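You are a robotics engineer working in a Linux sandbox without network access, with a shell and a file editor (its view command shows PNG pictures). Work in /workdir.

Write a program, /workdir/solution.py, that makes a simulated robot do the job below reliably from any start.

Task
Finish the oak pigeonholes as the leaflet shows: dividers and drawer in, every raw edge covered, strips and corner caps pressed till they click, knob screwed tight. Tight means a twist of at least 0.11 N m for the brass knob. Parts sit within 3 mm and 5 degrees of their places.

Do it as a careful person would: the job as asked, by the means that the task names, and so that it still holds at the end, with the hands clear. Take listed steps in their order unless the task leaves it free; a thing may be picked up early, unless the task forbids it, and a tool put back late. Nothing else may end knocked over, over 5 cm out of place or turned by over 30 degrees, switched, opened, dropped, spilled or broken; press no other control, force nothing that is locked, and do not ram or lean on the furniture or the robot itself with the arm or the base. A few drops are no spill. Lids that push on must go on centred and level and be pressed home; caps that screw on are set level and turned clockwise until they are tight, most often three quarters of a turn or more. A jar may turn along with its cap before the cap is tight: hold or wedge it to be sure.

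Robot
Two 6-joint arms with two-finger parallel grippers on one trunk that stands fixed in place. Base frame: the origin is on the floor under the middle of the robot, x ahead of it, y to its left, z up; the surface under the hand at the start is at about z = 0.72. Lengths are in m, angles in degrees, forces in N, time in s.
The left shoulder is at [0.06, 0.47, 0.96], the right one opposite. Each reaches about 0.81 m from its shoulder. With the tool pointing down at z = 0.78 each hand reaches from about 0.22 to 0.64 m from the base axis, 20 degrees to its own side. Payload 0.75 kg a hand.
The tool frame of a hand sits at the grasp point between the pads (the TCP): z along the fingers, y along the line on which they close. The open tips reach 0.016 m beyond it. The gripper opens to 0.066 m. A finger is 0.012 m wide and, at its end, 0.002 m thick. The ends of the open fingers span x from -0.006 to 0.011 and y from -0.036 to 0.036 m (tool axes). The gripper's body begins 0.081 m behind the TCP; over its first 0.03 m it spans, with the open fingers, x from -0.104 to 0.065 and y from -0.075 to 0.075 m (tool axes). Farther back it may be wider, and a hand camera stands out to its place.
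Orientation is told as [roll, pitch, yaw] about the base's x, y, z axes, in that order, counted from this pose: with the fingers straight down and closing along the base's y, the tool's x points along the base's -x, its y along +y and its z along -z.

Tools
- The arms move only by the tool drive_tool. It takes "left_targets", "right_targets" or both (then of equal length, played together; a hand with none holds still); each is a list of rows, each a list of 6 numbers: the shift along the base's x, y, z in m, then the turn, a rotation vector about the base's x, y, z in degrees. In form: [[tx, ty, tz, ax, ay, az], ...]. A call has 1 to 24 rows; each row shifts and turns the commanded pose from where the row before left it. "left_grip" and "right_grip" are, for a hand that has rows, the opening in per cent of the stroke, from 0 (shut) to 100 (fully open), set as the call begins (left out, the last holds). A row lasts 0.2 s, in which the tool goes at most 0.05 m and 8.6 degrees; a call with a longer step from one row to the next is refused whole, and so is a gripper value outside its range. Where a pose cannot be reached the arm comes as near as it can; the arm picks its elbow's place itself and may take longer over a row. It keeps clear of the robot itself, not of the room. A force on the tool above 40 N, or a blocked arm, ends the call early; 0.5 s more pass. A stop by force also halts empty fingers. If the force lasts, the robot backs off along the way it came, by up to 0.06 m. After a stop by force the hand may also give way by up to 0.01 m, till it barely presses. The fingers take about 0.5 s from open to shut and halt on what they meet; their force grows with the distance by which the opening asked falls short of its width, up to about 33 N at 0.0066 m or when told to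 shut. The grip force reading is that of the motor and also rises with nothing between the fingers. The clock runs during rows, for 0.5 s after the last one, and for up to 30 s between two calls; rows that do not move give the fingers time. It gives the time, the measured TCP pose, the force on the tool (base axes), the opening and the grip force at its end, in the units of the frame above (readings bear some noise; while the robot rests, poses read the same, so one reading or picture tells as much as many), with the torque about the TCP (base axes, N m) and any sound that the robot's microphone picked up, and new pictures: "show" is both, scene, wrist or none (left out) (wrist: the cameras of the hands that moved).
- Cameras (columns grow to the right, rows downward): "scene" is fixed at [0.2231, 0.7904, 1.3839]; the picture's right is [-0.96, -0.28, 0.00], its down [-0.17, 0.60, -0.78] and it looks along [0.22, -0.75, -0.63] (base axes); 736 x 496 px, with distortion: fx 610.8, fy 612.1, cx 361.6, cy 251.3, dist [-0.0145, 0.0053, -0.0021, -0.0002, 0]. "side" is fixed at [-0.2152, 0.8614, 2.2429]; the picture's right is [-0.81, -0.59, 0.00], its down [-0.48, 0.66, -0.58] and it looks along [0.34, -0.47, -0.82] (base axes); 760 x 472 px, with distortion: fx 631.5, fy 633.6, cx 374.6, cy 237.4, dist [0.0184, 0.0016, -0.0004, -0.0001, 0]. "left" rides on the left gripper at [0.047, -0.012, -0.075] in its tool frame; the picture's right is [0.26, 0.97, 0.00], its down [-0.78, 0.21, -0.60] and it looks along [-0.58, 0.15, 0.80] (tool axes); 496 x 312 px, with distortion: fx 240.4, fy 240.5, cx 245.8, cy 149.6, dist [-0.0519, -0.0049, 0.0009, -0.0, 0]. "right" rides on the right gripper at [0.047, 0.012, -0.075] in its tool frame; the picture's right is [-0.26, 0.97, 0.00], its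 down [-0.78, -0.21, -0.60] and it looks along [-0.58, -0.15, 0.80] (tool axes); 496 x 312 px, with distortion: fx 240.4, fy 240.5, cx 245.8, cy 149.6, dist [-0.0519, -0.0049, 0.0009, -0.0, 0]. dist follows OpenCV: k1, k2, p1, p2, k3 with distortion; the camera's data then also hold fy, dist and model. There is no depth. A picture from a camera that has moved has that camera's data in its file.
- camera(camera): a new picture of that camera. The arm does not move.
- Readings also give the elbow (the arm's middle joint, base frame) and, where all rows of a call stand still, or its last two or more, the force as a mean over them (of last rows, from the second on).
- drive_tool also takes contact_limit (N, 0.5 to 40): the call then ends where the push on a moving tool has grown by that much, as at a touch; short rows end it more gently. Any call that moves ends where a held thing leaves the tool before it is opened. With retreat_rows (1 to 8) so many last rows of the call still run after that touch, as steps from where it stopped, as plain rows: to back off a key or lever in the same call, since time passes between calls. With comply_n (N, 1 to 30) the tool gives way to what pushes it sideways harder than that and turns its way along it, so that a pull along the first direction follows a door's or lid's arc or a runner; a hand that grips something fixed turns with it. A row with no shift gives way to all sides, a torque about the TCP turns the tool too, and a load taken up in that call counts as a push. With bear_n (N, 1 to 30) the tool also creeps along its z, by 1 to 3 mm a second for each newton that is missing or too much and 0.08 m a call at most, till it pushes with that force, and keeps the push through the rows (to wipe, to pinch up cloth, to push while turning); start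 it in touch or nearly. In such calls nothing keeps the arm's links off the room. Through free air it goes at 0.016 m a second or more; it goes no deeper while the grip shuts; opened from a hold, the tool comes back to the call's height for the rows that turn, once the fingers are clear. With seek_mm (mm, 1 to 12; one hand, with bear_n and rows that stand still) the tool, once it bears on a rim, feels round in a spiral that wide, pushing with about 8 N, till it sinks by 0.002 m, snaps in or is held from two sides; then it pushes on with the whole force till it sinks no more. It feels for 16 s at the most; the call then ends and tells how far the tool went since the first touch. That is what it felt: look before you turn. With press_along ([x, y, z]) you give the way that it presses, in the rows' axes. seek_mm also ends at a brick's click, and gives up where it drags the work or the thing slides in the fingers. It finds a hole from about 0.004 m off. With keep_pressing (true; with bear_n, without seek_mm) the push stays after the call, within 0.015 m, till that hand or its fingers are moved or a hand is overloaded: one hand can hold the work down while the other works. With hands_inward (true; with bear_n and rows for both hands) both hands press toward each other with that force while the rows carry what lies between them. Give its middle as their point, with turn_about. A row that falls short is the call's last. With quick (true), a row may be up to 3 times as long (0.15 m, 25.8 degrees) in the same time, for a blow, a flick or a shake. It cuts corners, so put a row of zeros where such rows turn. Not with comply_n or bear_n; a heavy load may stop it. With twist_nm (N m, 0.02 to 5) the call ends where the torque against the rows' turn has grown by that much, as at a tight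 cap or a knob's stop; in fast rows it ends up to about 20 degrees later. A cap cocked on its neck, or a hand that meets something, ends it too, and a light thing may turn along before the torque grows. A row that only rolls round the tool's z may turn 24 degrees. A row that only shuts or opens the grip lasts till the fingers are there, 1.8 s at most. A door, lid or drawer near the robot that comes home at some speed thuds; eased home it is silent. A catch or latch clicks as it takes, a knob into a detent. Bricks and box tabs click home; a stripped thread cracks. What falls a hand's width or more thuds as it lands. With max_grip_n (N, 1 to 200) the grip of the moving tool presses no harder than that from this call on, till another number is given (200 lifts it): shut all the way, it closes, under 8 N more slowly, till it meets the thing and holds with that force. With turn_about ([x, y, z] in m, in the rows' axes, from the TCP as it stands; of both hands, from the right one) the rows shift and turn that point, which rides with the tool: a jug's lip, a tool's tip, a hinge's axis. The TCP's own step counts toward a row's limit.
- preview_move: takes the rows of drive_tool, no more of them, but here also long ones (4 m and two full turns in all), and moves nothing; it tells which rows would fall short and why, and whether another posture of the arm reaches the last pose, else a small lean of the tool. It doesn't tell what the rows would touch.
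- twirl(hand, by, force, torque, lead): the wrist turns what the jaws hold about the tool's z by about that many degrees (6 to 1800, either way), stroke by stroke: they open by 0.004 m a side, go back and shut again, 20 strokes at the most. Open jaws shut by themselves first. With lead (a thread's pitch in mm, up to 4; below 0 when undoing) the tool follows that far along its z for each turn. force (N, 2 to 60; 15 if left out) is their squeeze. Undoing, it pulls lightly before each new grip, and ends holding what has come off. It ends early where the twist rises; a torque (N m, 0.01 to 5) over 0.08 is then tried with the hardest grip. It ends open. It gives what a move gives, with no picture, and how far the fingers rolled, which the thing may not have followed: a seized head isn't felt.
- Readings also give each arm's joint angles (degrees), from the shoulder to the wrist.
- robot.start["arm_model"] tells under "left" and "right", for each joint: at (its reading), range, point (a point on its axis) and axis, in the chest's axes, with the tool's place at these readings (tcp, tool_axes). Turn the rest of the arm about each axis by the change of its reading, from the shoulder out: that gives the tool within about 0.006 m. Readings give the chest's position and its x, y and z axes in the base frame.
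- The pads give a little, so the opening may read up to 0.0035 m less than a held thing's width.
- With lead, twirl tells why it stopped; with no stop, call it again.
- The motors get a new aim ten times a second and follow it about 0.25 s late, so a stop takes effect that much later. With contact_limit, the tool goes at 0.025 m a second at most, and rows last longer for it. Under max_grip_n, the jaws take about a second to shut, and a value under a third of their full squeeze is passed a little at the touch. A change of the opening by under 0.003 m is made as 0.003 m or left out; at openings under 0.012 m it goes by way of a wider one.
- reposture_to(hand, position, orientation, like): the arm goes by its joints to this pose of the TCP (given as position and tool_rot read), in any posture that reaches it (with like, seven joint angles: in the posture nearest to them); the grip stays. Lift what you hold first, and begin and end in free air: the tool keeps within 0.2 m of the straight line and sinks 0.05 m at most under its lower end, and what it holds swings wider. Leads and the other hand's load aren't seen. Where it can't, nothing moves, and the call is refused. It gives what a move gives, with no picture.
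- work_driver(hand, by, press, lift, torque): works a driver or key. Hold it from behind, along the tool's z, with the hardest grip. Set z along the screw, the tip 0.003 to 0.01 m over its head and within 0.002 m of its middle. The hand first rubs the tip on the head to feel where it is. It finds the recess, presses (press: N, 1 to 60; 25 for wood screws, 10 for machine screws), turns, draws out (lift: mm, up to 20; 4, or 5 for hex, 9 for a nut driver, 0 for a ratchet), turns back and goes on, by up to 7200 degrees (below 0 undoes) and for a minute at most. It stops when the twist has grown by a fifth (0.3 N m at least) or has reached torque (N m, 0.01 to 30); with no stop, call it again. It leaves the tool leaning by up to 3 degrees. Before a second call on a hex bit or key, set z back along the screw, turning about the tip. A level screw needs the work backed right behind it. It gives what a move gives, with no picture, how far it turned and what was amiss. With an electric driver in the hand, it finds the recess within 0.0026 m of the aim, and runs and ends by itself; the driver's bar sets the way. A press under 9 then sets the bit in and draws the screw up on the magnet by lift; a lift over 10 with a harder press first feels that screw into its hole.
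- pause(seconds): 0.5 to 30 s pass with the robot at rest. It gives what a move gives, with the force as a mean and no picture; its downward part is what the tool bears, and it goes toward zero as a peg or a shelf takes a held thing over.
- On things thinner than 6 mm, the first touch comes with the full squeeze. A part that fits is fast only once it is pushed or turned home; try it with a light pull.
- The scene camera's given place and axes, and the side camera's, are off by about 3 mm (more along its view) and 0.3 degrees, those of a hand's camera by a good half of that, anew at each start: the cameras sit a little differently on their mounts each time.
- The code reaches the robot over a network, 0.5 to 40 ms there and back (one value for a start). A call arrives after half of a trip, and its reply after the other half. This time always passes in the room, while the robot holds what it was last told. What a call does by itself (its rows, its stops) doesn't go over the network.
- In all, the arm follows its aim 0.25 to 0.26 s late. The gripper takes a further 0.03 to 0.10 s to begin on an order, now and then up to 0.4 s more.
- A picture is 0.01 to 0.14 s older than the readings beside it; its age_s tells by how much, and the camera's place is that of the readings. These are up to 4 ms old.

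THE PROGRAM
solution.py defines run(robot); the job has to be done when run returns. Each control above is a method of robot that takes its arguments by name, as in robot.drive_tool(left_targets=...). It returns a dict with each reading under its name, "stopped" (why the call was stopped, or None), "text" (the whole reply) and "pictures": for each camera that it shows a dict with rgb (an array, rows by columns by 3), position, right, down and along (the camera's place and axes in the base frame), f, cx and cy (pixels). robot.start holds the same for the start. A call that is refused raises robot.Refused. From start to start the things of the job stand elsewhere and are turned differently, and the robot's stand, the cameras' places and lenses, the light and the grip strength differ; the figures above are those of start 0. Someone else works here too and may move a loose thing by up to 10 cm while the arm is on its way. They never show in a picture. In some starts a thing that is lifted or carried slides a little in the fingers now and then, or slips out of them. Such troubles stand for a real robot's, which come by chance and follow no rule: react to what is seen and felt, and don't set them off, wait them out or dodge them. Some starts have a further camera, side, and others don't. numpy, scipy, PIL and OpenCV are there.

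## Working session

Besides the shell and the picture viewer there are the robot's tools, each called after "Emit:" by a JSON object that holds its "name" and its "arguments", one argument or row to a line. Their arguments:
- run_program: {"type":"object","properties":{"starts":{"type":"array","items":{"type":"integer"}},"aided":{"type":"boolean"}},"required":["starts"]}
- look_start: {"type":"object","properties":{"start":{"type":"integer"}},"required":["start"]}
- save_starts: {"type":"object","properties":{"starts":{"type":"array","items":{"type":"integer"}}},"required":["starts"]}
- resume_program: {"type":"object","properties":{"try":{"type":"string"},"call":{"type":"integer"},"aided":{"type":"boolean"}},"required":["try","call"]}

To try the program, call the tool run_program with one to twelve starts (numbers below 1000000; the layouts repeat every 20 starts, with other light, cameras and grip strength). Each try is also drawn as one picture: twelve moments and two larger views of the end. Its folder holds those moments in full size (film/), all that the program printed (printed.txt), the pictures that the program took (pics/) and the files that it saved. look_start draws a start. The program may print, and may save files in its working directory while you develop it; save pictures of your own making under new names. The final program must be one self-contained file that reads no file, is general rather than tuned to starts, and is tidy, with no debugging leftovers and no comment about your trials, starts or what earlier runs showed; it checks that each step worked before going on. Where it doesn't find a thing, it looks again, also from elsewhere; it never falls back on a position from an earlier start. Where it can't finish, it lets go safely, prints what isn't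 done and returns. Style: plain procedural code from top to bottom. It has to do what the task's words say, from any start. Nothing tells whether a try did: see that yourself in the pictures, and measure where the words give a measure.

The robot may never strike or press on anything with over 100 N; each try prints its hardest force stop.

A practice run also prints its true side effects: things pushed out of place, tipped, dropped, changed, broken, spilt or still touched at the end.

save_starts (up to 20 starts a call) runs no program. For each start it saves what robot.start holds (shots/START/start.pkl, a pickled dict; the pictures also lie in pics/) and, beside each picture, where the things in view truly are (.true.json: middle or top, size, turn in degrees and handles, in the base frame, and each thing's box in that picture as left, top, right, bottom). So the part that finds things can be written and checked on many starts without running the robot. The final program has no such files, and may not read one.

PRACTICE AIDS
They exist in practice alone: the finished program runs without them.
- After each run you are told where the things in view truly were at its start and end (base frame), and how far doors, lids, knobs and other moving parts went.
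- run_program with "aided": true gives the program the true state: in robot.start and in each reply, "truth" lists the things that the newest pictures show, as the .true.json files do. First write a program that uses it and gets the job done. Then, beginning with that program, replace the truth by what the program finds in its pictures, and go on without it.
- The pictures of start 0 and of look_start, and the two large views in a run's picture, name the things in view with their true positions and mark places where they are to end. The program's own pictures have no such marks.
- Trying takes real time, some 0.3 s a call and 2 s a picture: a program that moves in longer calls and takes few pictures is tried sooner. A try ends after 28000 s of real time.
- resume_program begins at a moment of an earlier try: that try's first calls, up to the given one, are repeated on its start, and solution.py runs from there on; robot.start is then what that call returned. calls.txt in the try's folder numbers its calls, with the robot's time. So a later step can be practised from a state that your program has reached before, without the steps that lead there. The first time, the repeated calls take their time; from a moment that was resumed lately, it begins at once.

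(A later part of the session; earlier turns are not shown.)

Emit:
{"name": "run_program", "arguments": {
  "starts": [8,9,10,11,12,13]
}}

```text
start 8: the program ran to its end; ended at 147 s after 95 calls; force stops 0; side effects: ph upright1 is still touched; picture: runs/018_start8/film.png
truly, at the start (base frame, m): upright divider middle [0.503, 0.375, 0.768], turned -90.0 degrees; upright divider middle [0.503, 0.325, 0.768], turned -90.0 degrees; short divider middle [0.558, 0.275, 0.768], turned 0.0 degrees; short divider middle [0.448, 0.275, 0.768], turned 0.0 degrees; short divider middle [0.558, 0.225, 0.768], turned 0.0 degrees; little drawer middle [0.443, 0.21, 0.784], turned 0.0 degrees; corner cap middle [0.338, 0.375, 0.739], turned -90.0 degrees; corner cap middle [0.338, 0.333, 0.739], turned -90.0 degrees; corner cap middle [0.338, 0.291, 0.739], turned -90.0 degrees; corner cap middle [0.338, 0.249, 0.739], turned -90.0 degrees; long edge strip middle [0.448, -0.22, 0.747], turned 0.0 degrees; medium edge strip middle [0.398, -0.298, 0.747], turned -90.0 degrees; medium edge strip middle [0.398, -0.376, 0.747], turned -90.0 degrees; long edge strip middle [0.448, -0.259, 0.747], turned 0.0 degrees; medium edge strip middle [0.398, -0.337, 0.747], turned -90.0 degrees; medium edge strip middle [0.398, -0.415, 0.747], turned -90.0 degrees
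truly, at the end (base frame, m): upright divider middle [0.453, 0.033, 0.786], turned -90.0 degrees; upright divider middle [0.452, -0.062, 0.85], turned 89.0 degrees; short divider middle [0.558, 0.275, 0.768], turned 0.0 degrees; short divider middle [0.448, 0.275, 0.768], turned 0.0 degrees; short divider middle [0.558, 0.225, 0.768], turned 0.0 degrees; little drawer middle [0.443, 0.21, 0.784], turned 0.0 degrees; corner cap middle [0.338, 0.375, 0.739], turned -90.0 degrees; corner cap middle [0.338, 0.333, 0.739], turned -90.0 degrees; corner cap middle [0.338, 0.291, 0.739], turned -90.0 degrees; corner cap middle [0.338, 0.249, 0.739], turned -90.0 degrees; long edge strip middle [0.448, -0.22, 0.747], turned 0.0 degrees; medium edge strip middle [0.398, -0.298, 0.747], turned -90.0 degrees; medium edge strip middle [0.398, -0.376, 0.747], turned -90.0 degrees; long edge strip middle [0.448, -0.259, 0.747], turned 0.0 degrees; medium edge strip middle [0.398, -0.337, 0.747], turned -90.0 degrees; medium edge strip middle [0.398, -0.415, 0.747], turned -90.0 degrees
t_part(cell,part); CHECK(cell,name)
    ~~~~~~~~^^^^^^^^^^^
  File "solution.py", line 1244, in fit_part
    put(cell, arm, part, plan)
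    ~~~^^^^^^^^^^^^^^^^^^^^^^^
  File "solution.py", line 1227, in put
    raise Trouble(f"the {part['name']} sticks")
<run_path>.Trouble: the right upright sticks

start 9: the program ran to its end; ended at 105 s after 65 calls; force stops 0; side effects: none; picture: runs/018_start9/film.png
truly, at the start (base frame, m): upright divider middle [0.503, 0.375, 0.768], turned -90.0 degrees; upright divider middle [0.503, 0.325, 0.768], turned -90.0 degrees; short divider middle [0.558, 0.275, 0.768], turned 0.0 degrees; short divider middle [0.448, 0.275, 0.768], turned 0.0 degrees; short divider middle [0.558, 0.225, 0.768], turned 0.0 degrees; little drawer middle [0.443, 0.21, 0.784], turned 0.0 degrees; corner cap middle [0.338, 0.375, 0.739], turned -90.0 degrees; corner cap middle [0.338, 0.333, 0.739], turned -90.0 degrees; corner cap middle [0.338, 0.291, 0.739], turned -90.0 degrees; corner cap middle [0.338, 0.249, 0.739], turned -90.0 degrees; long edge strip middle [0.448, -0.22, 0.747], turned 0.0 degrees; medium edge strip middle [0.398, -0.298, 0.747], turned -90.0 degrees; medium edge strip middle [0.398, -0.376, 0.747], turned -90.0 degrees; long edge strip middle [0.448, -0.259, 0.747], turned 0.0 degrees; medium edge strip middle [0.398, -0.337, 0.747], turned -90.0 degrees; medium edge strip middle [0.398, -0.415, 0.747], turned -90.0 degrees
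truly, at the end (base frame, m): upright divider middle [0.452, 0.033, 0.786], turned -90.0 degrees; upright divider middle [0.302, -0.015, 0.78], turned 180.0 degrees; short divider middle [0.558, 0.275, 0.768], turned 0.0 degrees; short divider middle [0.448, 0.275, 0.768], turned 0.0 degrees; short divider middle [0.558, 0.225, 0.768], turned 0.0 degrees; little drawer middle [0.427, 0.184, 0.784], turned 0.0 degrees; corner cap middle [0.338, 0.375, 0.739], turned -90.0 degrees; corner cap middle [0.338, 0.333, 0.739], turned -90.0 degrees; corner cap middle [0.338, 0.291, 0.739], turned -90.0 degrees; corner cap middle [0.338, 0.249, 0.739], turned -90.0 degrees; long edge strip middle [0.448, -0.22, 0.747], turned 0.0 degrees; medium edge strip middle [0.398, -0.298, 0.747], turned -90.0 degrees; medium edge strip middle [0.398, -0.376, 0.747], turned -90.0 degrees; long edge strip middle [0.448, -0.259, 0.747], turned 0.0 degrees; medium edge strip middle [0.398, -0.337, 0.747], turned -90.0 degrees; medium edge strip middle [0.398, -0.415, 0.747], turned -90.0 degrees
    path, _ = joint_path(arm, targets, stride, turn)
              ~~~~~~~~~~^^^^^^^^^^^^^^^^^^^^^^^^^^^^
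  File "solution.py", line 834, in joint_path
    raise Trouble(f"the {arm['hand']} arm can't reach {np.round(target[:3, 3])}")
<run_path>.Trouble: the right arm can't reach [-171.   53.  236.]

start 10: the program ran to its end; ended at 757 s after 466 calls; force stops 0; side effects: ph long1 is still touched; picture: runs/018_start10/film.png
truly, at the start (base frame, m): upright divider middle [0.503, 0.375, 0.768], turned -90.0 degrees; upright divider middle [0.503, 0.325, 0.768], turned -90.0 degrees; short divider middle [0.558, 0.275, 0.768], turned 0.0 degrees; short divider middle [0.448, 0.275, 0.768], turned 0.0 degrees; short divider middle [0.558, 0.225, 0.768], turned 0.0 degrees; little drawer middle [0.443, 0.21, 0.784], turned 0.0 degrees; corner cap middle [0.338, 0.375, 0.739], turned -90.0 degrees; corner cap middle [0.338, 0.333, 0.739], turned -90.0 degrees; corner cap middle [0.338, 0.291, 0.739], turned -90.0 degrees; corner cap middle [0.338, 0.249, 0.739], turned -90.0 degrees; long edge strip middle [0.448, -0.22, 0.747], turned 0.0 degrees; medium edge strip middle [0.398, -0.298, 0.747], turned -90.0 degrees; medium edge strip middle [0.398, -0.376, 0.747], turned -90.0 degrees; long edge strip middle [0.448, -0.259, 0.747], turned 0.0 degrees; medium edge strip middle [0.398, -0.337, 0.747], turned -90.0 degrees; medium edge strip middle [0.398, -0.415, 0.747], turned -90.0 degrees
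truly, at the end (base frame, m): upright divider middle [0.452, 0.033, 0.786], turned -90.0 degrees; upright divider middle [0.452, -0.063, 0.786], turned 90.0 degrees; short divider middle [0.42, -0.014, 0.786], turned -90.0 degrees; short divider middle [0.484, 0.08, 0.786], turned -90.0 degrees; short divider middle [0.483, -0.11, 0.786], turned -90.0 degrees; little drawer middle [0.443, 0.21, 0.784], turned 0.0 degrees; corner cap middle [0.554, -0.158, 0.829], turned 90.0 degrees; corner cap middle [0.35, -0.158, 0.829], turned 90.0 degrees; corner cap middle [0.554, 0.127, 0.829], turned -90.0 degrees; corner cap middle [0.35, 0.127, 0.829], turned 180.0 degrees; long edge strip middle [0.448, -0.22, 0.747], turned 0.0 degrees; medium edge strip middle [0.398, -0.298, 0.747], turned -90.0 degrees; medium edge strip middle [0.398, -0.376, 0.747], turned -90.0 degrees; long edge strip middle [0.553, -0.014, 0.851], turned 90.0 degrees; medium edge strip middle [0.398, -0.337, 0.747], turned -90.0 degrees; medium edge strip middle [0.398, -0.415, 0.747], turned -90.0 degrees
l,part); CHECK(cell,name)
    ~~~~~~~~^^^^^^^^^^^
  File "solution.py", line 1244, in fit_part
    put(cell, arm, part, plan)
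    ~~~^^^^^^^^^^^^^^^^^^^^^^^
  File "solution.py", line 1232, in put
    raise Trouble(f"the {part['name']} doesn't go in")
<run_path>.Trouble: the far strip doesn't go in

start 11: the program ran to its end; ended at 644 s after 384 calls; force stops 1, the hardest at 43 N; side effects: ph long1 is still touched; picture: runs/018_start11/film.png
truly, at the start (base frame, m): upright divider middle [0.503, 0.375, 0.768], turned -90.0 degrees; upright divider middle [0.503, 0.325, 0.768], turned -90.0 degrees; short divider middle [0.558, 0.275, 0.768], turned 0.0 degrees; short divider middle [0.448, 0.275, 0.768], turned 0.0 degrees; short divider middle [0.558, 0.225, 0.768], turned 0.0 degrees; little drawer middle [0.443, 0.21, 0.784], turned 0.0 degrees; corner cap middle [0.338, 0.375, 0.739], turned -90.0 degrees; corner cap middle [0.338, 0.333, 0.739], turned -90.0 degrees; corner cap middle [0.338, 0.291, 0.739], turned -90.0 degrees; corner cap middle [0.338, 0.249, 0.739], turned -90.0 degrees; long edge strip middle [0.448, -0.22, 0.747], turned 0.0 degrees; medium edge strip middle [0.398, -0.298, 0.747], turned -90.0 degrees; medium edge strip middle [0.398, -0.376, 0.747], turned -90.0 degrees; long edge strip middle [0.448, -0.259, 0.747], turned 0.0 degrees; medium edge strip middle [0.398, -0.337, 0.747], turned -90.0 degrees; medium edge strip middle [0.398, -0.415, 0.747], turned -90.0 degrees
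truly, at the end (base frame, m): upright divider middle [0.452, 0.033, 0.786], turned -90.0 degrees; upright divider middle [0.452, -0.063, 0.786], turned 90.0 degrees; short divider middle [0.42, -0.014, 0.786], turned -90.0 degrees; short divider middle [0.484, 0.081, 0.786], turned 90.0 degrees; short divider middle [0.484, -0.11, 0.786], turned -90.0 degrees; little drawer middle [0.443, 0.21, 0.784], turned 0.0 degrees; corner cap middle [0.554, -0.157, 0.829], turned 90.0 degrees; corner cap middle [0.35, -0.157, 0.829], turned 180.0 degrees; corner cap middle [0.554, 0.128, 0.829], turned -90.0 degrees; corner cap middle [0.35, 0.128, 0.829], turned -180.0 degrees; long edge strip middle [0.448, -0.22, 0.747], turned 0.0 degrees; medium edge strip middle [0.398, -0.298, 0.747], turned -90.0 degrees; medium edge strip middle [0.398, -0.376, 0.747], turned -90.0 degrees; long edge strip middle [0.554, -0.015, 0.83], turned 90.0 degrees; medium edge strip middle [0.398, -0.337, 0.747], turned -90.0 degrees; medium edge strip middle [0.398, -0.415, 0.747], turned -90.0 degrees
 815, in send
    raise Trouble(f"the {arm['hand']} hand was stopped: {reply['stopped']}")
<run_path>.Trouble: the right hand was stopped: stopped in row 2 (right hand): the force on the tool passed its limit at 43 N (the readings are from after the stop); the commanded pose is now the measured one

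start 12: the program ran to its end; ended at 528 s after 325 calls; force stops 0; side effects: ph corner0 is still touched; picture: runs/018_start12/film.png
truly, at the start (base frame, m): upright divider middle [0.503, 0.375, 0.768], turned -90.0 degrees; upright divider middle [0.503, 0.325, 0.768], turned -90.0 degrees; short divider middle [0.558, 0.275, 0.768], turned 0.0 degrees; short divider middle [0.448, 0.275, 0.768], turned 0.0 degrees; short divider middle [0.558, 0.225, 0.768], turned 0.0 degrees; little drawer middle [0.443, 0.21, 0.784], turned 0.0 degrees; corner cap middle [0.338, 0.375, 0.739], turned -90.0 degrees; corner cap middle [0.338, 0.333, 0.739], turned -90.0 degrees; corner cap middle [0.338, 0.291, 0.739], turned -90.0 degrees; corner cap middle [0.338, 0.249, 0.739], turned -90.0 degrees; long edge strip middle [0.448, -0.22, 0.747], turned 0.0 degrees; medium edge strip middle [0.398, -0.298, 0.747], turned -90.0 degrees; medium edge strip middle [0.398, -0.376, 0.747], turned -90.0 degrees; long edge strip middle [0.448, -0.259, 0.747], turned 0.0 degrees; medium edge strip middle [0.398, -0.337, 0.747], turned -90.0 degrees; medium edge strip middle [0.398, -0.415, 0.747], turned -90.0 degrees
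truly, at the end (base frame, m): upright divider middle [0.453, 0.032, 0.786], turned -90.0 degrees; upright divider middle [0.452, -0.063, 0.786], turned 90.0 degrees; short divider middle [0.42, -0.015, 0.786], turned -90.0 degrees; short divider middle [0.485, 0.08, 0.786], turned -90.0 degrees; short divider middle [0.484, -0.111, 0.786], turned -90.0 degrees; little drawer middle [0.443, 0.21, 0.784], turned 0.0 degrees; corner cap middle [0.549, -0.159, 0.852], turned 90.0 degrees; corner cap middle [0.338, 0.333, 0.739], turned -90.0 degrees; corner cap middle [0.338, 0.291, 0.739], turned -90.0 degrees; corner cap middle [0.338, 0.249, 0.739], turned -90.0 degrees; long edge strip middle [0.448, -0.22, 0.747], turned 0.0 degrees; medium edge strip middle [0.398, -0.298, 0.747], turned -90.0 degrees; medium edge strip middle [0.398, -0.376, 0.747], turned -90.0 degrees; long edge strip middle [0.448, -0.259, 0.747], turned 0.0 degrees; medium edge strip middle [0.398, -0.337, 0.747], turned -90.0 degrees; medium edge strip middle [0.398, -0.415, 0.747], turned -90.0 degrees
rt); CHECK(cell,name)
    ~~~~~~~~^^^^^^^^^^^
  File "solution.py", line 1244, in fit_part
    put(cell, arm, part, plan)
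    ~~~^^^^^^^^^^^^^^^^^^^^^^^
  File "solution.py", line 1232, in put
    raise Trouble(f"the {part['name']} doesn't go in")
<run_path>.Trouble: the far right cap doesn't go in

start 13: the program ran to its end; ended at 629 s after 377 calls; force stops 0; side effects: ph corner1 is still touched; picture: runs/018_start13/film.png
truly, at the start (base frame, m): upright divider middle [0.503, 0.375, 0.768], turned -90.0 degrees; upright divider middle [0.503, 0.325, 0.768], turned -90.0 degrees; short divider middle [0.558, 0.275, 0.768], turned 0.0 degrees; short divider middle [0.448, 0.275, 0.768], turned 0.0 degrees; short divider middle [0.558, 0.225, 0.768], turned 0.0 degrees; little drawer middle [0.443, 0.21, 0.784], turned 0.0 degrees; corner cap middle [0.338, 0.375, 0.739], turned -90.0 degrees; corner cap middle [0.338, 0.333, 0.739], turned -90.0 degrees; corner cap middle [0.338, 0.291, 0.739], turned -90.0 degrees; corner cap middle [0.338, 0.249, 0.739], turned -90.0 degrees; long edge strip middle [0.448, -0.22, 0.747], turned 0.0 degrees; medium edge strip middle [0.398, -0.298, 0.747], turned -90.0 degrees; medium edge strip middle [0.398, -0.376, 0.747], turned -90.0 degrees; long edge strip middle [0.448, -0.259, 0.747], turned 0.0 degrees; medium edge strip middle [0.398, -0.337, 0.747], turned -90.0 degrees; medium edge strip middle [0.398, -0.415, 0.747], turned -90.0 degrees
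truly, at the end (base frame, m): upright divider middle [0.452, 0.032, 0.786], turned -90.0 degrees; upright divider middle [0.452, -0.064, 0.786], turned 90.0 degrees; short divider middle [0.42, -0.015, 0.786], turned -90.0 degrees; short divider middle [0.484, 0.079, 0.786], turned 90.0 degrees; short divider middle [0.484, -0.111, 0.786], turned -90.0 degrees; little drawer middle [0.443, 0.21, 0.784], turned 0.0 degrees; corner cap middle [0.554, -0.159, 0.829], turned 90.0 degrees; corner cap middle [0.349, -0.161, 0.853], turned 180.0 degrees; corner cap middle [0.338, 0.291, 0.739], turned -90.0 degrees; corner cap middle [0.338, 0.249, 0.739], turned -90.0 degrees; long edge strip middle [0.448, -0.22, 0.747], turned 0.0 degrees; medium edge strip middle [0.398, -0.298, 0.747], turned -90.0 degrees; medium edge strip middle [0.398, -0.376, 0.747], turned -90.0 degrees; long edge strip middle [0.448, -0.259, 0.747], turned 0.0 degrees; medium edge strip middle [0.398, -0.337, 0.747], turned -90.0 degrees; medium edge strip middle [0.398, -0.415, 0.747], turned -90.0 degrees
t); CHECK(cell,name)
    ~~~~~~~~^^^^^^^^^^^
  File "solution.py", line 1244, in fit_part
    put(cell, arm, part, plan)
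    ~~~^^^^^^^^^^^^^^^^^^^^^^^
  File "solution.py", line 1232, in put
    raise Trouble(f"the {part['name']} doesn't go in")
<run_path>.Trouble: the near right cap doesn't go in
```

```bash
cd /workdir; cat > dev/lg.sh <<'E'
#!/bin/bash
# lg.sh RUN from to [grep -E pattern]
awk -v a=$2 -v b=$3 '$1+0>=a && $1+0<=b' /workdir/runs/$1*/log.txt | grep -E "${4:-.}" | tr -s ' ' | sed 's/\[ /[/g; s/ \]/]/g' | cut -c1-${W:-170}
E
chmod +x dev/lg.sh; for s in 8 9 10 11 12 13; do echo "--- $s"; dev/lg.sh 018_start$s 1 999 "level|entered|SLID|\*\*\*|BAD" | awk '{ if($2=="level"||$2=="entered") printf "%s:%s %s%s %s | ",$1,substr($2,1,1),substr($3,1,1),substr($4,1,3),$(NF-2); else if($2=="held") printf "%s:SLID | ",$1; else printf "%s:%s | ", $1,substr($NF,1,5) } END{print ""}'; done; dev/lg.sh 018_start8 80 95 "guide|held"
```

```text
--- 8
29:l lupr 8.86 | 31:e lupr 15.58 | 81:l rupr 7.41 | 83:e rupr 15.19 | 
--- 9
29:l lupr 7.93 | 31:e lupr 14.82 | 
--- 10
29:l lupr 8.52 | 31:e lupr 15.22 | 79:l rupr 8.44 | 81:e rupr 14.97 | 109:l mdiv 7.45 | 111:e mdiv 14.19 | 156:l rdiv 7.61 | 158:e rdiv 14.18 | 204:l ldiv 7.79 | 206:e ldiv 15.48 | 231:l frig 6.13 | 232:e frig 6.32 | 253:l frig 5.06 | 255:e frig 6.96 | 268:l frig 4.53 | 270:e frig 6.9 | 283:l frig 6.59 | 284:e frig 6.84 | 297:l frig 6.16 | 298:e frig 6.27 | 303:snap' | 318:SLID | 324:l nrig 5.97 | 325:SLID | 325:e nrig 9.44 | 346:l nrig 6.57 | 347:e nrig 6.57 | 348:snap' | 365:SLID | 369:l flef 2.86 | 373:e flef 6.53 | 374:snap' | 394:l nlef 6.27 | 395:SLID | 395:e nlef 9.65 | 397:snap' | 412:d | 413:BAD | 413:BAD | 414:deg | 416:deg | 417:deg | 422:l fstr -13.42 | 431:l fstr -1.85 | 440:l fstr 0.66 | 449:l fstr 4.65 | 450:e fstr 5.19 | 465:l fstr 1.37 | 
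--- 11
29:l lupr 8.38 | 31:e lupr 15.03 | 71:SLID | 79:l rupr 8.67 | 81:e rupr 15.45 | 110:l mdiv 7.01 | 112:e mdiv 13.26 | 158:l rdiv 1.57 | 167:l rdiv 5.6 | 169:e rdiv 11.39 | 193:SLID | 199:l ldiv 5.4 | 202:e ldiv 13.66 | 227:l frig 6.44 | 228:e frig 6.73 | 242:BAD | 248:l frig 4.44 | 250:e frig 7.18 | 251:snap' | 272:l nrig 5.05 | 274:e nrig 7.76 | 295:l nrig 4.92 | 297:e nrig 6.57 | 298:snap' | 320:l flef 6.44 | 321:e flef 6.19 | 322:snap' | 339:SLID | 343:l nlef 5.91 | 344:e nlef 6.26 | 346:snap' | 360:d | 369:l fstr 0.54 | 378:l fstr 4.78 | 379:e fstr 3.65 | 384:th | 
--- 12
29:l lupr 6.49 | 31:e lupr 13.09 | 78:l rupr 6.99 | 80:e rupr 14.88 | 112:l mdiv 10.04 | 114:e mdiv 17.14 | 160:l rdiv 0.82 | 169:l rdiv 7.31 | 171:e rdiv 13.27 | 217:l ldiv 5.5 | 220:e ldiv 11.43 | 246:l frig 7.22 | 247:SLID | 247:e frig 10.14 | 262:BAD | 268:l frig 4.16 | 271:e frig 6.26 | 284:l frig 2.27 | 288:e frig 7.07 | 301:l frig 1.24 | 308:l frig 3.44 | 311:e frig 5.81 | 324:l frig 1.15 | 
--- 13
29:l lupr 6.96 | 31:e lupr 14.61 | 72:SLID | 80:l rupr 7.75 | 82:e rupr 15.76 | 110:l mdiv 6.67 | 112:e mdiv 14.01 | 157:l rdiv 0.67 | 166:l rdiv 5.12 | 168:e rdiv 11.15 | 214:l ldiv 6.77 | 216:e ldiv 12.55 | 240:l frig 5.89 | 241:e frig 6.06 | 256:BAD | 262:l frig 4.46 | 264:e frig 5.56 | 265:snap' | 286:l nrig 6.53 | 287:SLID | 287:e nrig 9.69 | 308:l nrig 4.1 | 310:e nrig 6.01 | 323:l nrig 5.79 | 324:e nrig 5.9 | 337:l nrig 4.61 | 339:e nrig 6.85 | 352:l nrig 3.64 | 355:e nrig 6.46 | 368:l nrig 4.54 | 370:e nrig 7.09 | 
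80 guide [0.8 0.8 -3.5 0. 1.] [1.39 29.46 -5.68 -20.12 0.06 -0.3] [5.7, 7.6, -2.9]
81 guide [0. 0.2 -5.] [0.42 1.44 -7.98 0.25 -0.34 -0.17] [-5.6, -7.0, -1.3]
82 guide [0.5 0.5 -12.5] [0.45 1.64 -15.93 -0.04 -0.05 0.01] [3.1, 1.5, 1.9]
83 held [-0.11 -0.09 0. -0.33 0.15 0.56] 204 261 | far [-0.12 -0.09 0.02 -0.33 0.14 0.56] 203 260 
84 guide [0.5 0.5 -22.19] [0.96 0.45 -17.62 0.16 0.24 -0.12] [-0.5, 1.1, 11.3]
85 guide [1.5 1.5 -24.23] [1.11 0.48 -18.08 -0.13 0.54 -0.03] [0.1, 0.4, 11.8]
86 guide [-1. -1. -24.17] [0.91 -0.31 -18.23 0.36 0.13 -0.07] [-10.0, -9.7, 7.3]
87 guide [1.5 -1.5 -25.01] [1. 0.13 -18.61 -0.23 0.44 -0.01] [1.0, -0.8, 13.8]
88 guide [-1.5 1.5 -24.86] [0.84 0. -18.78 -0.33 0.25 -0.01] [-1.1, -0.4, 11.2]
89 guide [2.5 2.5 -25.36] [1.36 0.98 -19.02 -0.83 0.66 -0.15] [8.4, 6.7, 3.7]
90 guide [-2. -2. -24.89] [0.31 -0.79 -19.2 0.46 -0.17 -0.02] [-10.8, -9.5, 9.9]
91 guide [0. 0. -25.91] [0.57 -0.3 -19.43 -0.14 0.35 -0.14] [0.8, 0.9, 14.2]
92 guide [0.5 0.5 -25.84] [1.07 0.02 -19.79 -0.33 0.55 -0.06] [1.2, 2.8, 15.1]
93 guide [1.5 1.5 -25.87] [1.23 0.45 -20.04 -0.62 0.85 -0.06] [3.2, 2.8, 14.1]
94 guide [-1. -1. -25.6] [0.82 -0.25 -20.43 0.06 0.24 -0.17] [-5.8, -6.9, 11.3]
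95 guide [1.5 -1.5 -27.02] [0.95 0.03 -20.62 -0.33 0.45 -0.06] [0.4, 0.4, 17.5]
```

```bash
cd /workdir && for s in 8 9 10 11 12 13; do echo "--- $s"; dev/lg.sh 018_start$s 29 135 "guide \[[-0-9. ]* -[1-9][0-9]\.[0-9]*\]|PLAN" | awk '{ if($2=="PLAN") printf "\n%s %s: ",$3,$4; else {gsub(/[\[\],]/,""); printf "%.0f>%.1f(%.0fN) ",-$5,-$8,$14} } END{print ""}' | grep '>'; done
```

```text
--- 8
12>15.4(4N) 23>17.3(11N) 24>17.5(8N) 24>17.9(9N) 25>18.1(13N) 25>28.3(2N) 34>34.9(1N) 64>63.3(0N) 84>83.9(2N) 84>84.2(0N) 
right upright: 12>15.9(2N) 22>17.6(11N) 24>18.1(12N) 24>18.2(7N) 25>18.6(14N) 25>18.8(11N) 25>19.0(4N) 25>19.2(10N) 26>19.4(14N) 26>19.8(15N) 26>20.0(14N) 26>20.4(11N) 27>20.6(18N) 
--- 9
12>14.5(0N) 22>16.5(6N) 23>16.7(9N) 24>17.5(8N) 24>17.9(10N) 25>17.9(14N) 25>25.8(-2N) 33>32.8(-0N) 63>62.3(1N) 84>84.3(1N) 84>84.0(-1N) 
--- 10
12>14.5(3N) 22>16.9(8N) 23>17.4(12N) 23>17.6(9N) 24>17.8(14N) 24>28.1(1N) 35>35.2(0N) 65>64.9(2N) 84>83.8(1N) 84>84.0(0N) 
right upright: 12>15.1(1N) 22>23.2(1N) 30>31.4(-0N) 61>61.7(0N) 84>84.3(3N) 84>84.3(0N) 
middle divider: 12>14.4(2N) 21>22.2(2N) 29>31.6(2N) 61>61.6(2N) 84>84.3(2N) 84>84.3(-0N) 
--- 11
12>14.3(2N) 22>16.7(8N) 23>17.1(10N) 23>17.3(8N) 24>17.5(12N) 24>28.2(2N) 58>58.3(1N) 84>84.4(3N) 84>84.2(-2N) 
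right upright: 12>16.1(2N) 22>17.0(8N) 23>17.2(8N) 24>27.4(-1N) 34>34.7(0N) 65>65.3(0N) 84>84.7(4N) 84>84.6(-1N) 
middle divider: 12>13.1(2N) 20>20.8(2N) 28>27.4(4N) 34>33.5(3N) 63>61.7(2N) 84>83.2(3N) 84>83.5(0N) 
--- 12
12>12.5(-0N) 20>21.1(0N) 28>27.8(0N) 35>34.8(1N) 65>63.3(0N) 84>83.1(0N) 84>82.6(-0N) 
right upright: 12>14.9(1N) 22>16.5(8N) 23>17.8(13N) 24>17.8(9N) 25>18.1(12N) 25>18.3(15N) 25>29.4(-4N) 59>63.8(0N) 84>84.1(3N) 84>84.5(-1N) 
middle divider: 12>17.2(1N) 24>26.9(0N) 34>36.8(3N) 67>69.2(3N) 84>84.2(5N) 84>84.3(1N) 
--- 13
12>14.1(1N) 22>16.8(8N) 23>21.6(2N) 28>27.6(-1N) 34>32.3(0N) 62>61.4(2N) 84>82.5(1N) 84>84.5(0N) 84>84.0(-2N) 
right upright: 12>15.8(1N) 23>25.3(-0N) 32>34.4(1N) 64>65.7(1N) 84>84.9(5N) 84>84.7(-1N) 
middle divider: 12>14.0(1N) 21>20.4(2N) 27>27.2(2N) 34>33.7(3N) 64>64.2(3N) 84>84.4(3N) 84>84.3(1N) 
```

```bash
cd /workdir && dev/lg.sh 018_start10 243 304 "guide|held|grip|see far|\*\*\*"
```

```text
244 grip far right cap 14.3 [0.25 -0.51 -0.78 -0.19 -0.02 0.07]
247 held [-0.52 0. -0.11 -0.17 1.66 0.13] 26 26 | far [-0.44 0. -0.06 -0.06 3.15 0.11] 26 26 
249 held [-0.54 0. -0.09 -0.31 1.65 0.28] 26 26 | far [-0.56 0. 0.16 -0.16 3.12 0.32] 26 26 
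251 guide [0. -1.4 -1.5 1. 1.] [0.36 4.87 -1.62 -19.82 0.26 0.05] [0.1, -0.1, 3.4]
252 guide [0. 0.8 -2.5 0. 1.] [0.09 5.18 -1.96 -19.93 0.19 0.33] [-0.5, 2.3, 4.6]
253 guide [0. 0.2 -5.] [-1.39 0.37 -5.06 -0.64 0.16 -0.26] [-1.5, -3.7, 1.6]
254 guide [0.25 0.25 -7.5] [-1.74 0.05 -6.66 -0.21 0.47 0.07] [4.0, 1.6, 2.5]
255 held [-0.37 -0. -0.11 -0.28 1.72 0.22] 25 26 | far [0.3 -0. -1.17 -0.2 3.89 0.29] 25 25 
256 guide [0. 0. -8.] [-1.4 0.78 -8.36 -0.14 0.3 0.01] [5.4, 1.7, 10.3]
257 guide [0. 0. -8.] [-1.36 0.78 -8.68 -0.22 0.2 -0.13] [6.4, 3.3, 15.4]
258 guide [0. 0. -8.] [-1.37 0.77 -8.78 -0.3 0.2 -0.18] [5.7, 2.4, 19.3]
259 guide [0. 0. -8.] [-1.14 0.35 -9.2 -0.47 0.11 -0.37] [7.3, 2.0, 23.9]
260 guide [0. 0. -8.] [-1.24 0.26 -9.4 -0.47 0.11 -0.37] [11.2, 5.8, 31.1]
261 guide [0. 0. -8.] [-1.31 0.41 -8.04 -0.14 0.31 -0.19] [2.8, 0.6, 2.0]
262 guide [0. 0. 15.] [0.71 0.15 14.06 -0.03 -0.01 0.23] [0.2, -0.9, -3.5]
264 held [-0.43 0. -0.07 -0.3 1.55 0.28] 26 26 | far [-0.46 -0. 0.19 -0.16 2.94 0.32] 26 26 
266 guide [-1.2 -2. -1.5 1. 1.] [-0.97 4.44 -2.13 -20.15 -0.1 -0.15] [1.3, 1.1, 1.2]
267 guide [-1.2 0.8 -2.5 0. 1.] [-1.55 6.13 -3.08 -20.15 -0.03 0.32] [4.0, 4.2, 3.5]
268 guide [0. 0.2 -5.] [-1.22 0.59 -4.53 -0.42 0.33 0.23] [-1.2, -2.8, 1.8]
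269 guide [0.25 0.25 -7.5] [-1.25 0.26 -6.58 -0.16 0.35 0.26] [3.1, 1.1, 2.8]
270 held [-0.24 -0. -0.07 -0.15 1.44 0.13] 23 26 | far [0.39 -0. -1.2 -0.06 3.77 0.08] 25 25 
271 guide [0. 0. -8.] [-1.68 0.49 -8.37 -0.1 0.22 0.19] [4.7, 3.5, 10.6]
272 guide [0. 0. -8.] [-1.63 0.47 -8.59 -0.19 0.12 0.14] [3.2, 0.9, 15.4]
273 guide [0. 0. -8.] [-1.68 0.42 -8.74 -0.36 0.01 0.15] [5.0, 2.9, 18.6]
274 guide [0. 0. -8.] [-1.74 0.51 -9.16 -0.36 -0.1 0.15] [5.0, 2.1, 22.7]
275 guide [0. 0. -8.] [-1.84 0.4 -9.37 -0.45 -0.1 0.11] [7.1, 3.4, 28.4]
276 guide [0. 0. -8.] [-1.65 0.89 -8.08 -0.03 0.21 0.34] [2.9, 2.2, 4.7]
277 guide [0. 0. 15.] [0.7 2.21 14.04 -0.08 -0.37 -0.25] [-0.6, -0.1, -2.7]
279 held [-0.32 0. -0.03 -0.31 1.51 0.29] 26 26 | far [-0.31 0. 0.17 -0.15 2.95 0.31] 26 26 
281 guide [0.8 -0.6 -1.5 1. 1.] [0.85 5.87 -1.18 -19.89 0.12 0.19] [0.1, 0.0, 3.4]
282 guide [0.8 0.8 -2.5 0. 1.] [0.67 6.24 -1.39 -20.08 0.09 -0.02] [-0.8, 1.6, 6.2]
283 guide [0. 0.2 -5.] [-1.49 0.31 -6.59 -0.14 0.17 -0.04] [-1.5, -2.9, 1.2]
284 held [-0.2 -0. -0.05 -0.17 1.57 0.14] 25 26 | far [0.37 -0. -0.97 -0.08 3.49 0.13] 25 25 
285 guide [0. 0. -8.] [-1.45 0.22 -8.26 -0.12 0.01 -0.2] [1.1, -0.5, 12.7]
286 guide [0. 0. -8.] [-1.45 0.23 -8.46 -0.12 0.01 -0.2] [2.8, 1.2, 16.1]
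287 guide [0. 0. -8.] [-1.56 0.27 -8.63 -0.2 0.03 -0.56] [5.0, 2.2, 20.4]
288 guide [0. 0. -8.] [-1.75 0.24 -8.95 -0.28 0.03 -0.5] [6.2, 3.4, 24.7]
289 guide [0. 0. -8.] [-1.75 0.15 -9.15 -0.28 0.03 -0.5] [8.6, 4.0, 32.5]
290 guide [0. 0. -8.] [-1.68 0.47 -7.93 -0.04 0.12 -0.26] [1.0, 0.2, 4.8]
291 guide [0. 0. 15.] [-0.03 0.09 13.73 0.33 -0.19 -0.01] [-0.4, 0.5, -3.4]
293 held [-0.19 -0. -0.02 -0.3 1.63 0.27] 24 26 | far [0.08 -0. -0.3 -0.15 3.25 0.29] 25 26 
295 guide [-1.5 -0.6 -1.5 1. 1.] [-1.5 6.16 -2.44 -19.73 -0.13 0.1] [1.3, 0.6, 2.8]
296 guide [-1.5 0.8 -2.5 0. 1.] [-1.41 5.76 -3.06 -19.95 -0.28 -0.02] [1.1, 2.6, 4.3]
297 guide [0. 0.2 -5.] [-1.15 0.62 -6.16 -0.03 -0.06 -0.08] [-1.6, -3.1, 2.1]
298 held [-0.11 -0. -0.03 -0.17 1.59 0.14] 25 26 | far [0.48 -0. -1. -0.05 3.54 0.07] 25 25 
299 guide [0. 0. -8.] [-1.78 0.17 -8.31 -0.03 -0.11 -0.36] [2.1, 0.0, 13.0]
300 guide [0. 0. -8.] [-1.77 0.15 -8.53 -0.12 -0.12 -0.3] [5.2, 1.5, 16.8]
301 guide [0. 0. -8.] [-1.73 0.05 -8.75 -0.2 -0.21 -0.45] [5.2, 1.0, 21.0]
302 guide [0. 0. -8.] [-1.93 -0.14 -8.74 -0.2 -0.21 -0.55] [7.5, 4.1, 25.8]
303 *** drive_tool ['heard: snap']
303 guide [0. 0. -8.] [-1.93 -0.26 -8.96 -0.29 -0.21 -0.5] [12.2, 5.8, 32.4]
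304 guide [0. 0. -8.] [-1.75 0.37 -7.84 -0.2 -0.11 -0.45] [5.3, 2.0, 4.3]
```

```bash
cd /workdir && W=260 dev/lg.sh 018_start10 402 423 "."; dev/lg.sh 018_start10 424 466 "guide|held"
```

```text
402 move left [-1.3 0.6 0.08 0.13 -0.12 -0.22]
403 move right [0.08 0.7 -0.58 0.12 0.24 0.1]
404 hand right [-0.76 -0.17 0.42 0.02 0.06 0.08] 623 686 
404 see far strip [-0.02 0.16 0. -0. -0. -0.1] 28 47
404 see drawer [0. 0. 0. 0. 0. 0.] 0 0
405 move right [-0.95 -0.04 0.33 -0.17 0.25 0.13]
406 hand right [0.67 -0.03 0.09 0.04 -0.06 -0.09] 435 549 
406 see far strip [-0.03 0.02 -0.02 -0. 0.03 -0.02] 47 57
406 see drawer [0. 0. 0. 0. 0. 0.] 0 0
407 move right [0.82 0.68 0.78 0.21 -0.27 -0.01]
408 hand right [0.06 0.07 0.12 0.03 0. 0.01] 260 424 
409 move right [-0.18 -1.22 -0.99 -0.29 0.28 0.]
410 grip far strip 14.7 [-0.09 -0.91 -0.78 -0.29 0.17 0.01]
411 move right [-0.17 0.12 0.27 -0.09 0.1 -0.18]
412 *** drive_tool ["right hand out of reach, approached as far as the arm can: row 12 (row 12: the arm can't take that pose from this posture; short by 0.006 m and 2.0 degrees)"]
412 move right [-55.59 -97.08 3.65 7.38 4.88 -42.39]
413 hand right [4. 1.27 3.75 0.07 -0.44 -0.3] 205 533 BAD
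413 hand right [4. 1.27 3.75 0.07 -0.44 -0.3] 205 533 BAD
413 held [0.51 -0.28 0.37 -0.69 -2.08 -0.61] 53 85 | far [0.46 -0.3 0.52 -0.58 -2.19 -0.78] 54 87 
414 *** drive_tool ["right hand out of reach, approached as far as the arm can: row 2 (row 2: the arm can't take that pose from this posture; short by 0.011 m and 4.0 degrees)"]
414 move right [-40.53 -93.83 22.21 8.17 1.81 -37.71]
415 hand right [-0.06 -2.48 0.85 -0.43 0.05 -0.08] 486 518 
415 held [0.67 -0.4 0.49 -0.46 -1.7 -0.5] 56 87 | far [0.65 -0.49 0.82 -0.34 -1.65 -0.58] 57 87 
416 *** drive_tool ["right hand out of reach, approached as far as the arm can: row 4 (row 4: the arm can't take that pose from this posture; short by 0.003 m and 2.0 degrees)"]
416 move right [-17.4 -90.41 29.18 7.31 -2.86 -35.96]
417 *** drive_tool ["right hand out of reach, approached as far as the arm can: row 4 (row 4: the arm can't take that pose from this posture; short by 0.007 m and 2.0 degrees)"]
418 guide [-2.2 -1.5 -1.5 1. 1.] [-40.84 -8.81 28.6 -22.32 -3.54 -19.44] [-4.5, -2.1, 1.4]
419 guide [1.2 -1.5 -1.5 1. 1.] [-41.34 7.43 25.41 -18.63 -3.3 -16.21] [5.6, 4.0, -3.2]
420 guide [1.2 -1.5 -2. 0. 1.] [-42.77 10.27 15.3 -18.2 -1.47 -15.69] [-5.3, -3.3, 0.2]
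421 guide [0.8 0.8 -2.5 0. 1.] [-36.64 15.17 18.67 -18.35 -1.61 -15.21] [4.5, 1.5, -3.4]
422 guide [0. 0.2 -4.9] [-39.09 7.88 10.49 1.33 1.21 -15.47] [-6.8, -3.4, 0.0]
422 level far strip -13.42 of 4.9
423 guide [0. 0. 15.] [-37.37 5.48 36.92 1.33 0.78 -15.85] [-0.2, 0.2, -3.4]
425 held [0.15 0.02 0.12 -0.09 -0.51 -0.11] 53 76 | far [-0.08 -0.01 0.41 -0.09 -0.52 -0.14] 53 76 
427 guide [-3.4 -2.1 -1.5 1. 1.] [-4.91 3.21 4.81 -19.64 -1.69 -3.09] [-6.1, -3.7, 1.9]
428 guide [1.2 -2.1 -1.5 1. 1.] [-8.92 2.48 5.01 -19.48 -1.68 -2.66] [6.8, 4.2, -3.7]
429 guide [1.2 -2.1 -2. 0. 1.] [-9.37 2.15 1.72 -19.5 0.01 -2.57] [-7.2, -5.5, 3.0]
430 guide [0.8 0.8 -2.5 0. 1.] [-4.98 7.16 1.45 -19.75 -0.28 -2.27] [6.9, 3.6, -2.7]
431 guide [0. 0.2 -4.9] [-1.96 4.09 1.21 0.17 0.3 -2.24] [-9.0, -4.3, 3.9]
432 guide [0. 0. 15.] [-4.89 -0.64 21.43 0.34 0.1 -2.91] [4.4, 2.7, -2.2]
434 held [0.07 -0.01 0.05 -0.13 0.09 -0.08] 53 78 | far [0.09 -0.05 0.19 -0.04 0.29 -0.06] 53 78 
436 guide [-1.4 -0.7 -1.5 1. 1.] [-0.94 4.74 2.35 -19.88 -1.79 -0.59] [-5.7, -3.5, 2.1]
437 guide [1.2 -0.7 -1.5 1. 1.] [-2.43 3.92 1.62 -20.24 -1.88 -0.43] [8.2, 6.7, -3.2]
438 guide [1.2 -0.7 -2. 0. 1.] [-2.15 4.39 -2.02 -20.04 -0.14 -0.17] [-5.1, -2.3, 3.1]
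439 guide [0.8 0.8 -2.5 0. 1.] [-1.96 4.3 -1.96 -20.36 0.08 -0.21] [8.5, 4.7, -3.4]
440 guide [0. 0.2 -4.9] [-0.6 0.84 -0.76 -0.34 0.05 -0.04] [-8.9, -6.7, 5.0]
441 guide [0. 0. 15.] [-1.55 1.01 15. -0.02 0.34 -0.49] [-0.4, 0.4, -3.2]
443 held [0.09 -0.04 0.07 -0.84 -0.15 -0.28] 58 82 | far [-0.1 -0.04 0.26 -0.64 -0.13 -0.44] 60 84 
445 guide [-3.7 -0.7 -1.5 1. 1.] [2.69 4.02 1.35 -20.09 -1.62 -0.18] [0.2, -1.1, 2.7]
446 guide [1.2 -0.7 -1.5 1. 1.] [-1.22 4.19 1.61 -20.15 -1.61 -0.04] [6.9, 4.7, -1.8]
447 guide [1.2 -0.7 -2. 0. 1.] [-2.11 3.79 -3.7 -20.3 0.26 0.19] [-3.8, -2.9, 2.0]
448 guide [0.8 0.8 -2.5 0. 1.] [-1.76 3.51 -3.91 -20.5 0.14 0.08] [4.4, 1.4, 7.3]
449 guide [0. 0.2 -4.9] [-1.73 -0.52 -5.33 -0.65 0.32 0.09] [-8.0, -4.9, 3.0]
450 held [-0.29 -0.37 -0.22 -0.35 -0.25 -0.24] 43 81 | far [-0.37 -0.11 -0.85 -0.46 -0.92 -0.59] 43 77 
451 guide [0. 0. -6.] [-0.18 -0.91 -6.19 -0.53 0.74 0.21] [-3.2, -0.6, 12.0]
452 guide [0. 0. -6.] [-0.09 -1.27 -6.47 -0.61 0.74 0.15] [6.8, 4.5, 17.3]
453 guide [0. 0. -6.] [-0.24 -1.37 -6.75 -0.85 0.93 0.06] [5.1, 5.1, 22.2]
454 guide [0. 0. -6.] [-0.26 -1.73 -7.03 -0.93 0.93 0.] [5.2, 6.3, 29.3]
455 guide [0. 0. -6.] [-0.1 -1.73 -7.63 -1.49 1.52 0.27] [12.7, 10.2, 35.7]
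456 guide [0. 0. -6.] [-1.19 -0.6 -5.43 -0.46 0.37 -0.03] [3.3, 2.4, 2.0]
457 guide [0. 0. 15.] [-0.69 -1.09 15.26 0.09 0.07 -0.29] [1.6, 0.8, -2.9]
459 held [-0.32 -0.38 -0.25 -0.02 -0.42 -0.02] 54 80 | far [-0.87 -0.06 -0.73 -0.4 -1.59 -0.44] 56 79 
461 guide [-1.2 -2.7 -1.5 1. 1.] [0.17 2.25 1.4 -20.14 -1.54 -0.44] [0.7, -0.6, 3.0]
462 guide [1.2 -2.7 -1.5 1. 1.] [-1.95 2.61 0.22 -20.01 -1.42 -0.19] [4.7, 4.6, -2.3]
463 guide [1.2 -2.7 -2. 0. 1.] [-1.97 3.2 -3.56 -19.65 0.15 0.28] [-4.9, -3.1, 2.0]
464 guide [0.8 0.8 -2.5 0. 1.] [-1.9 4.43 -2.36 -20.48 0.17 0.18] [6.1, 3.4, -1.9]
465 guide [0. 0.2 -4.9] [-0.19 0.96 -1.83 -0.44 0.21 0.21] [-11.0, -7.3, 5.0]
466 guide [0. 0. 15.] [-0.06 -0.61 14.35 0.36 0.3 -0.26] [-0.8, -0.2, -2.0]
```

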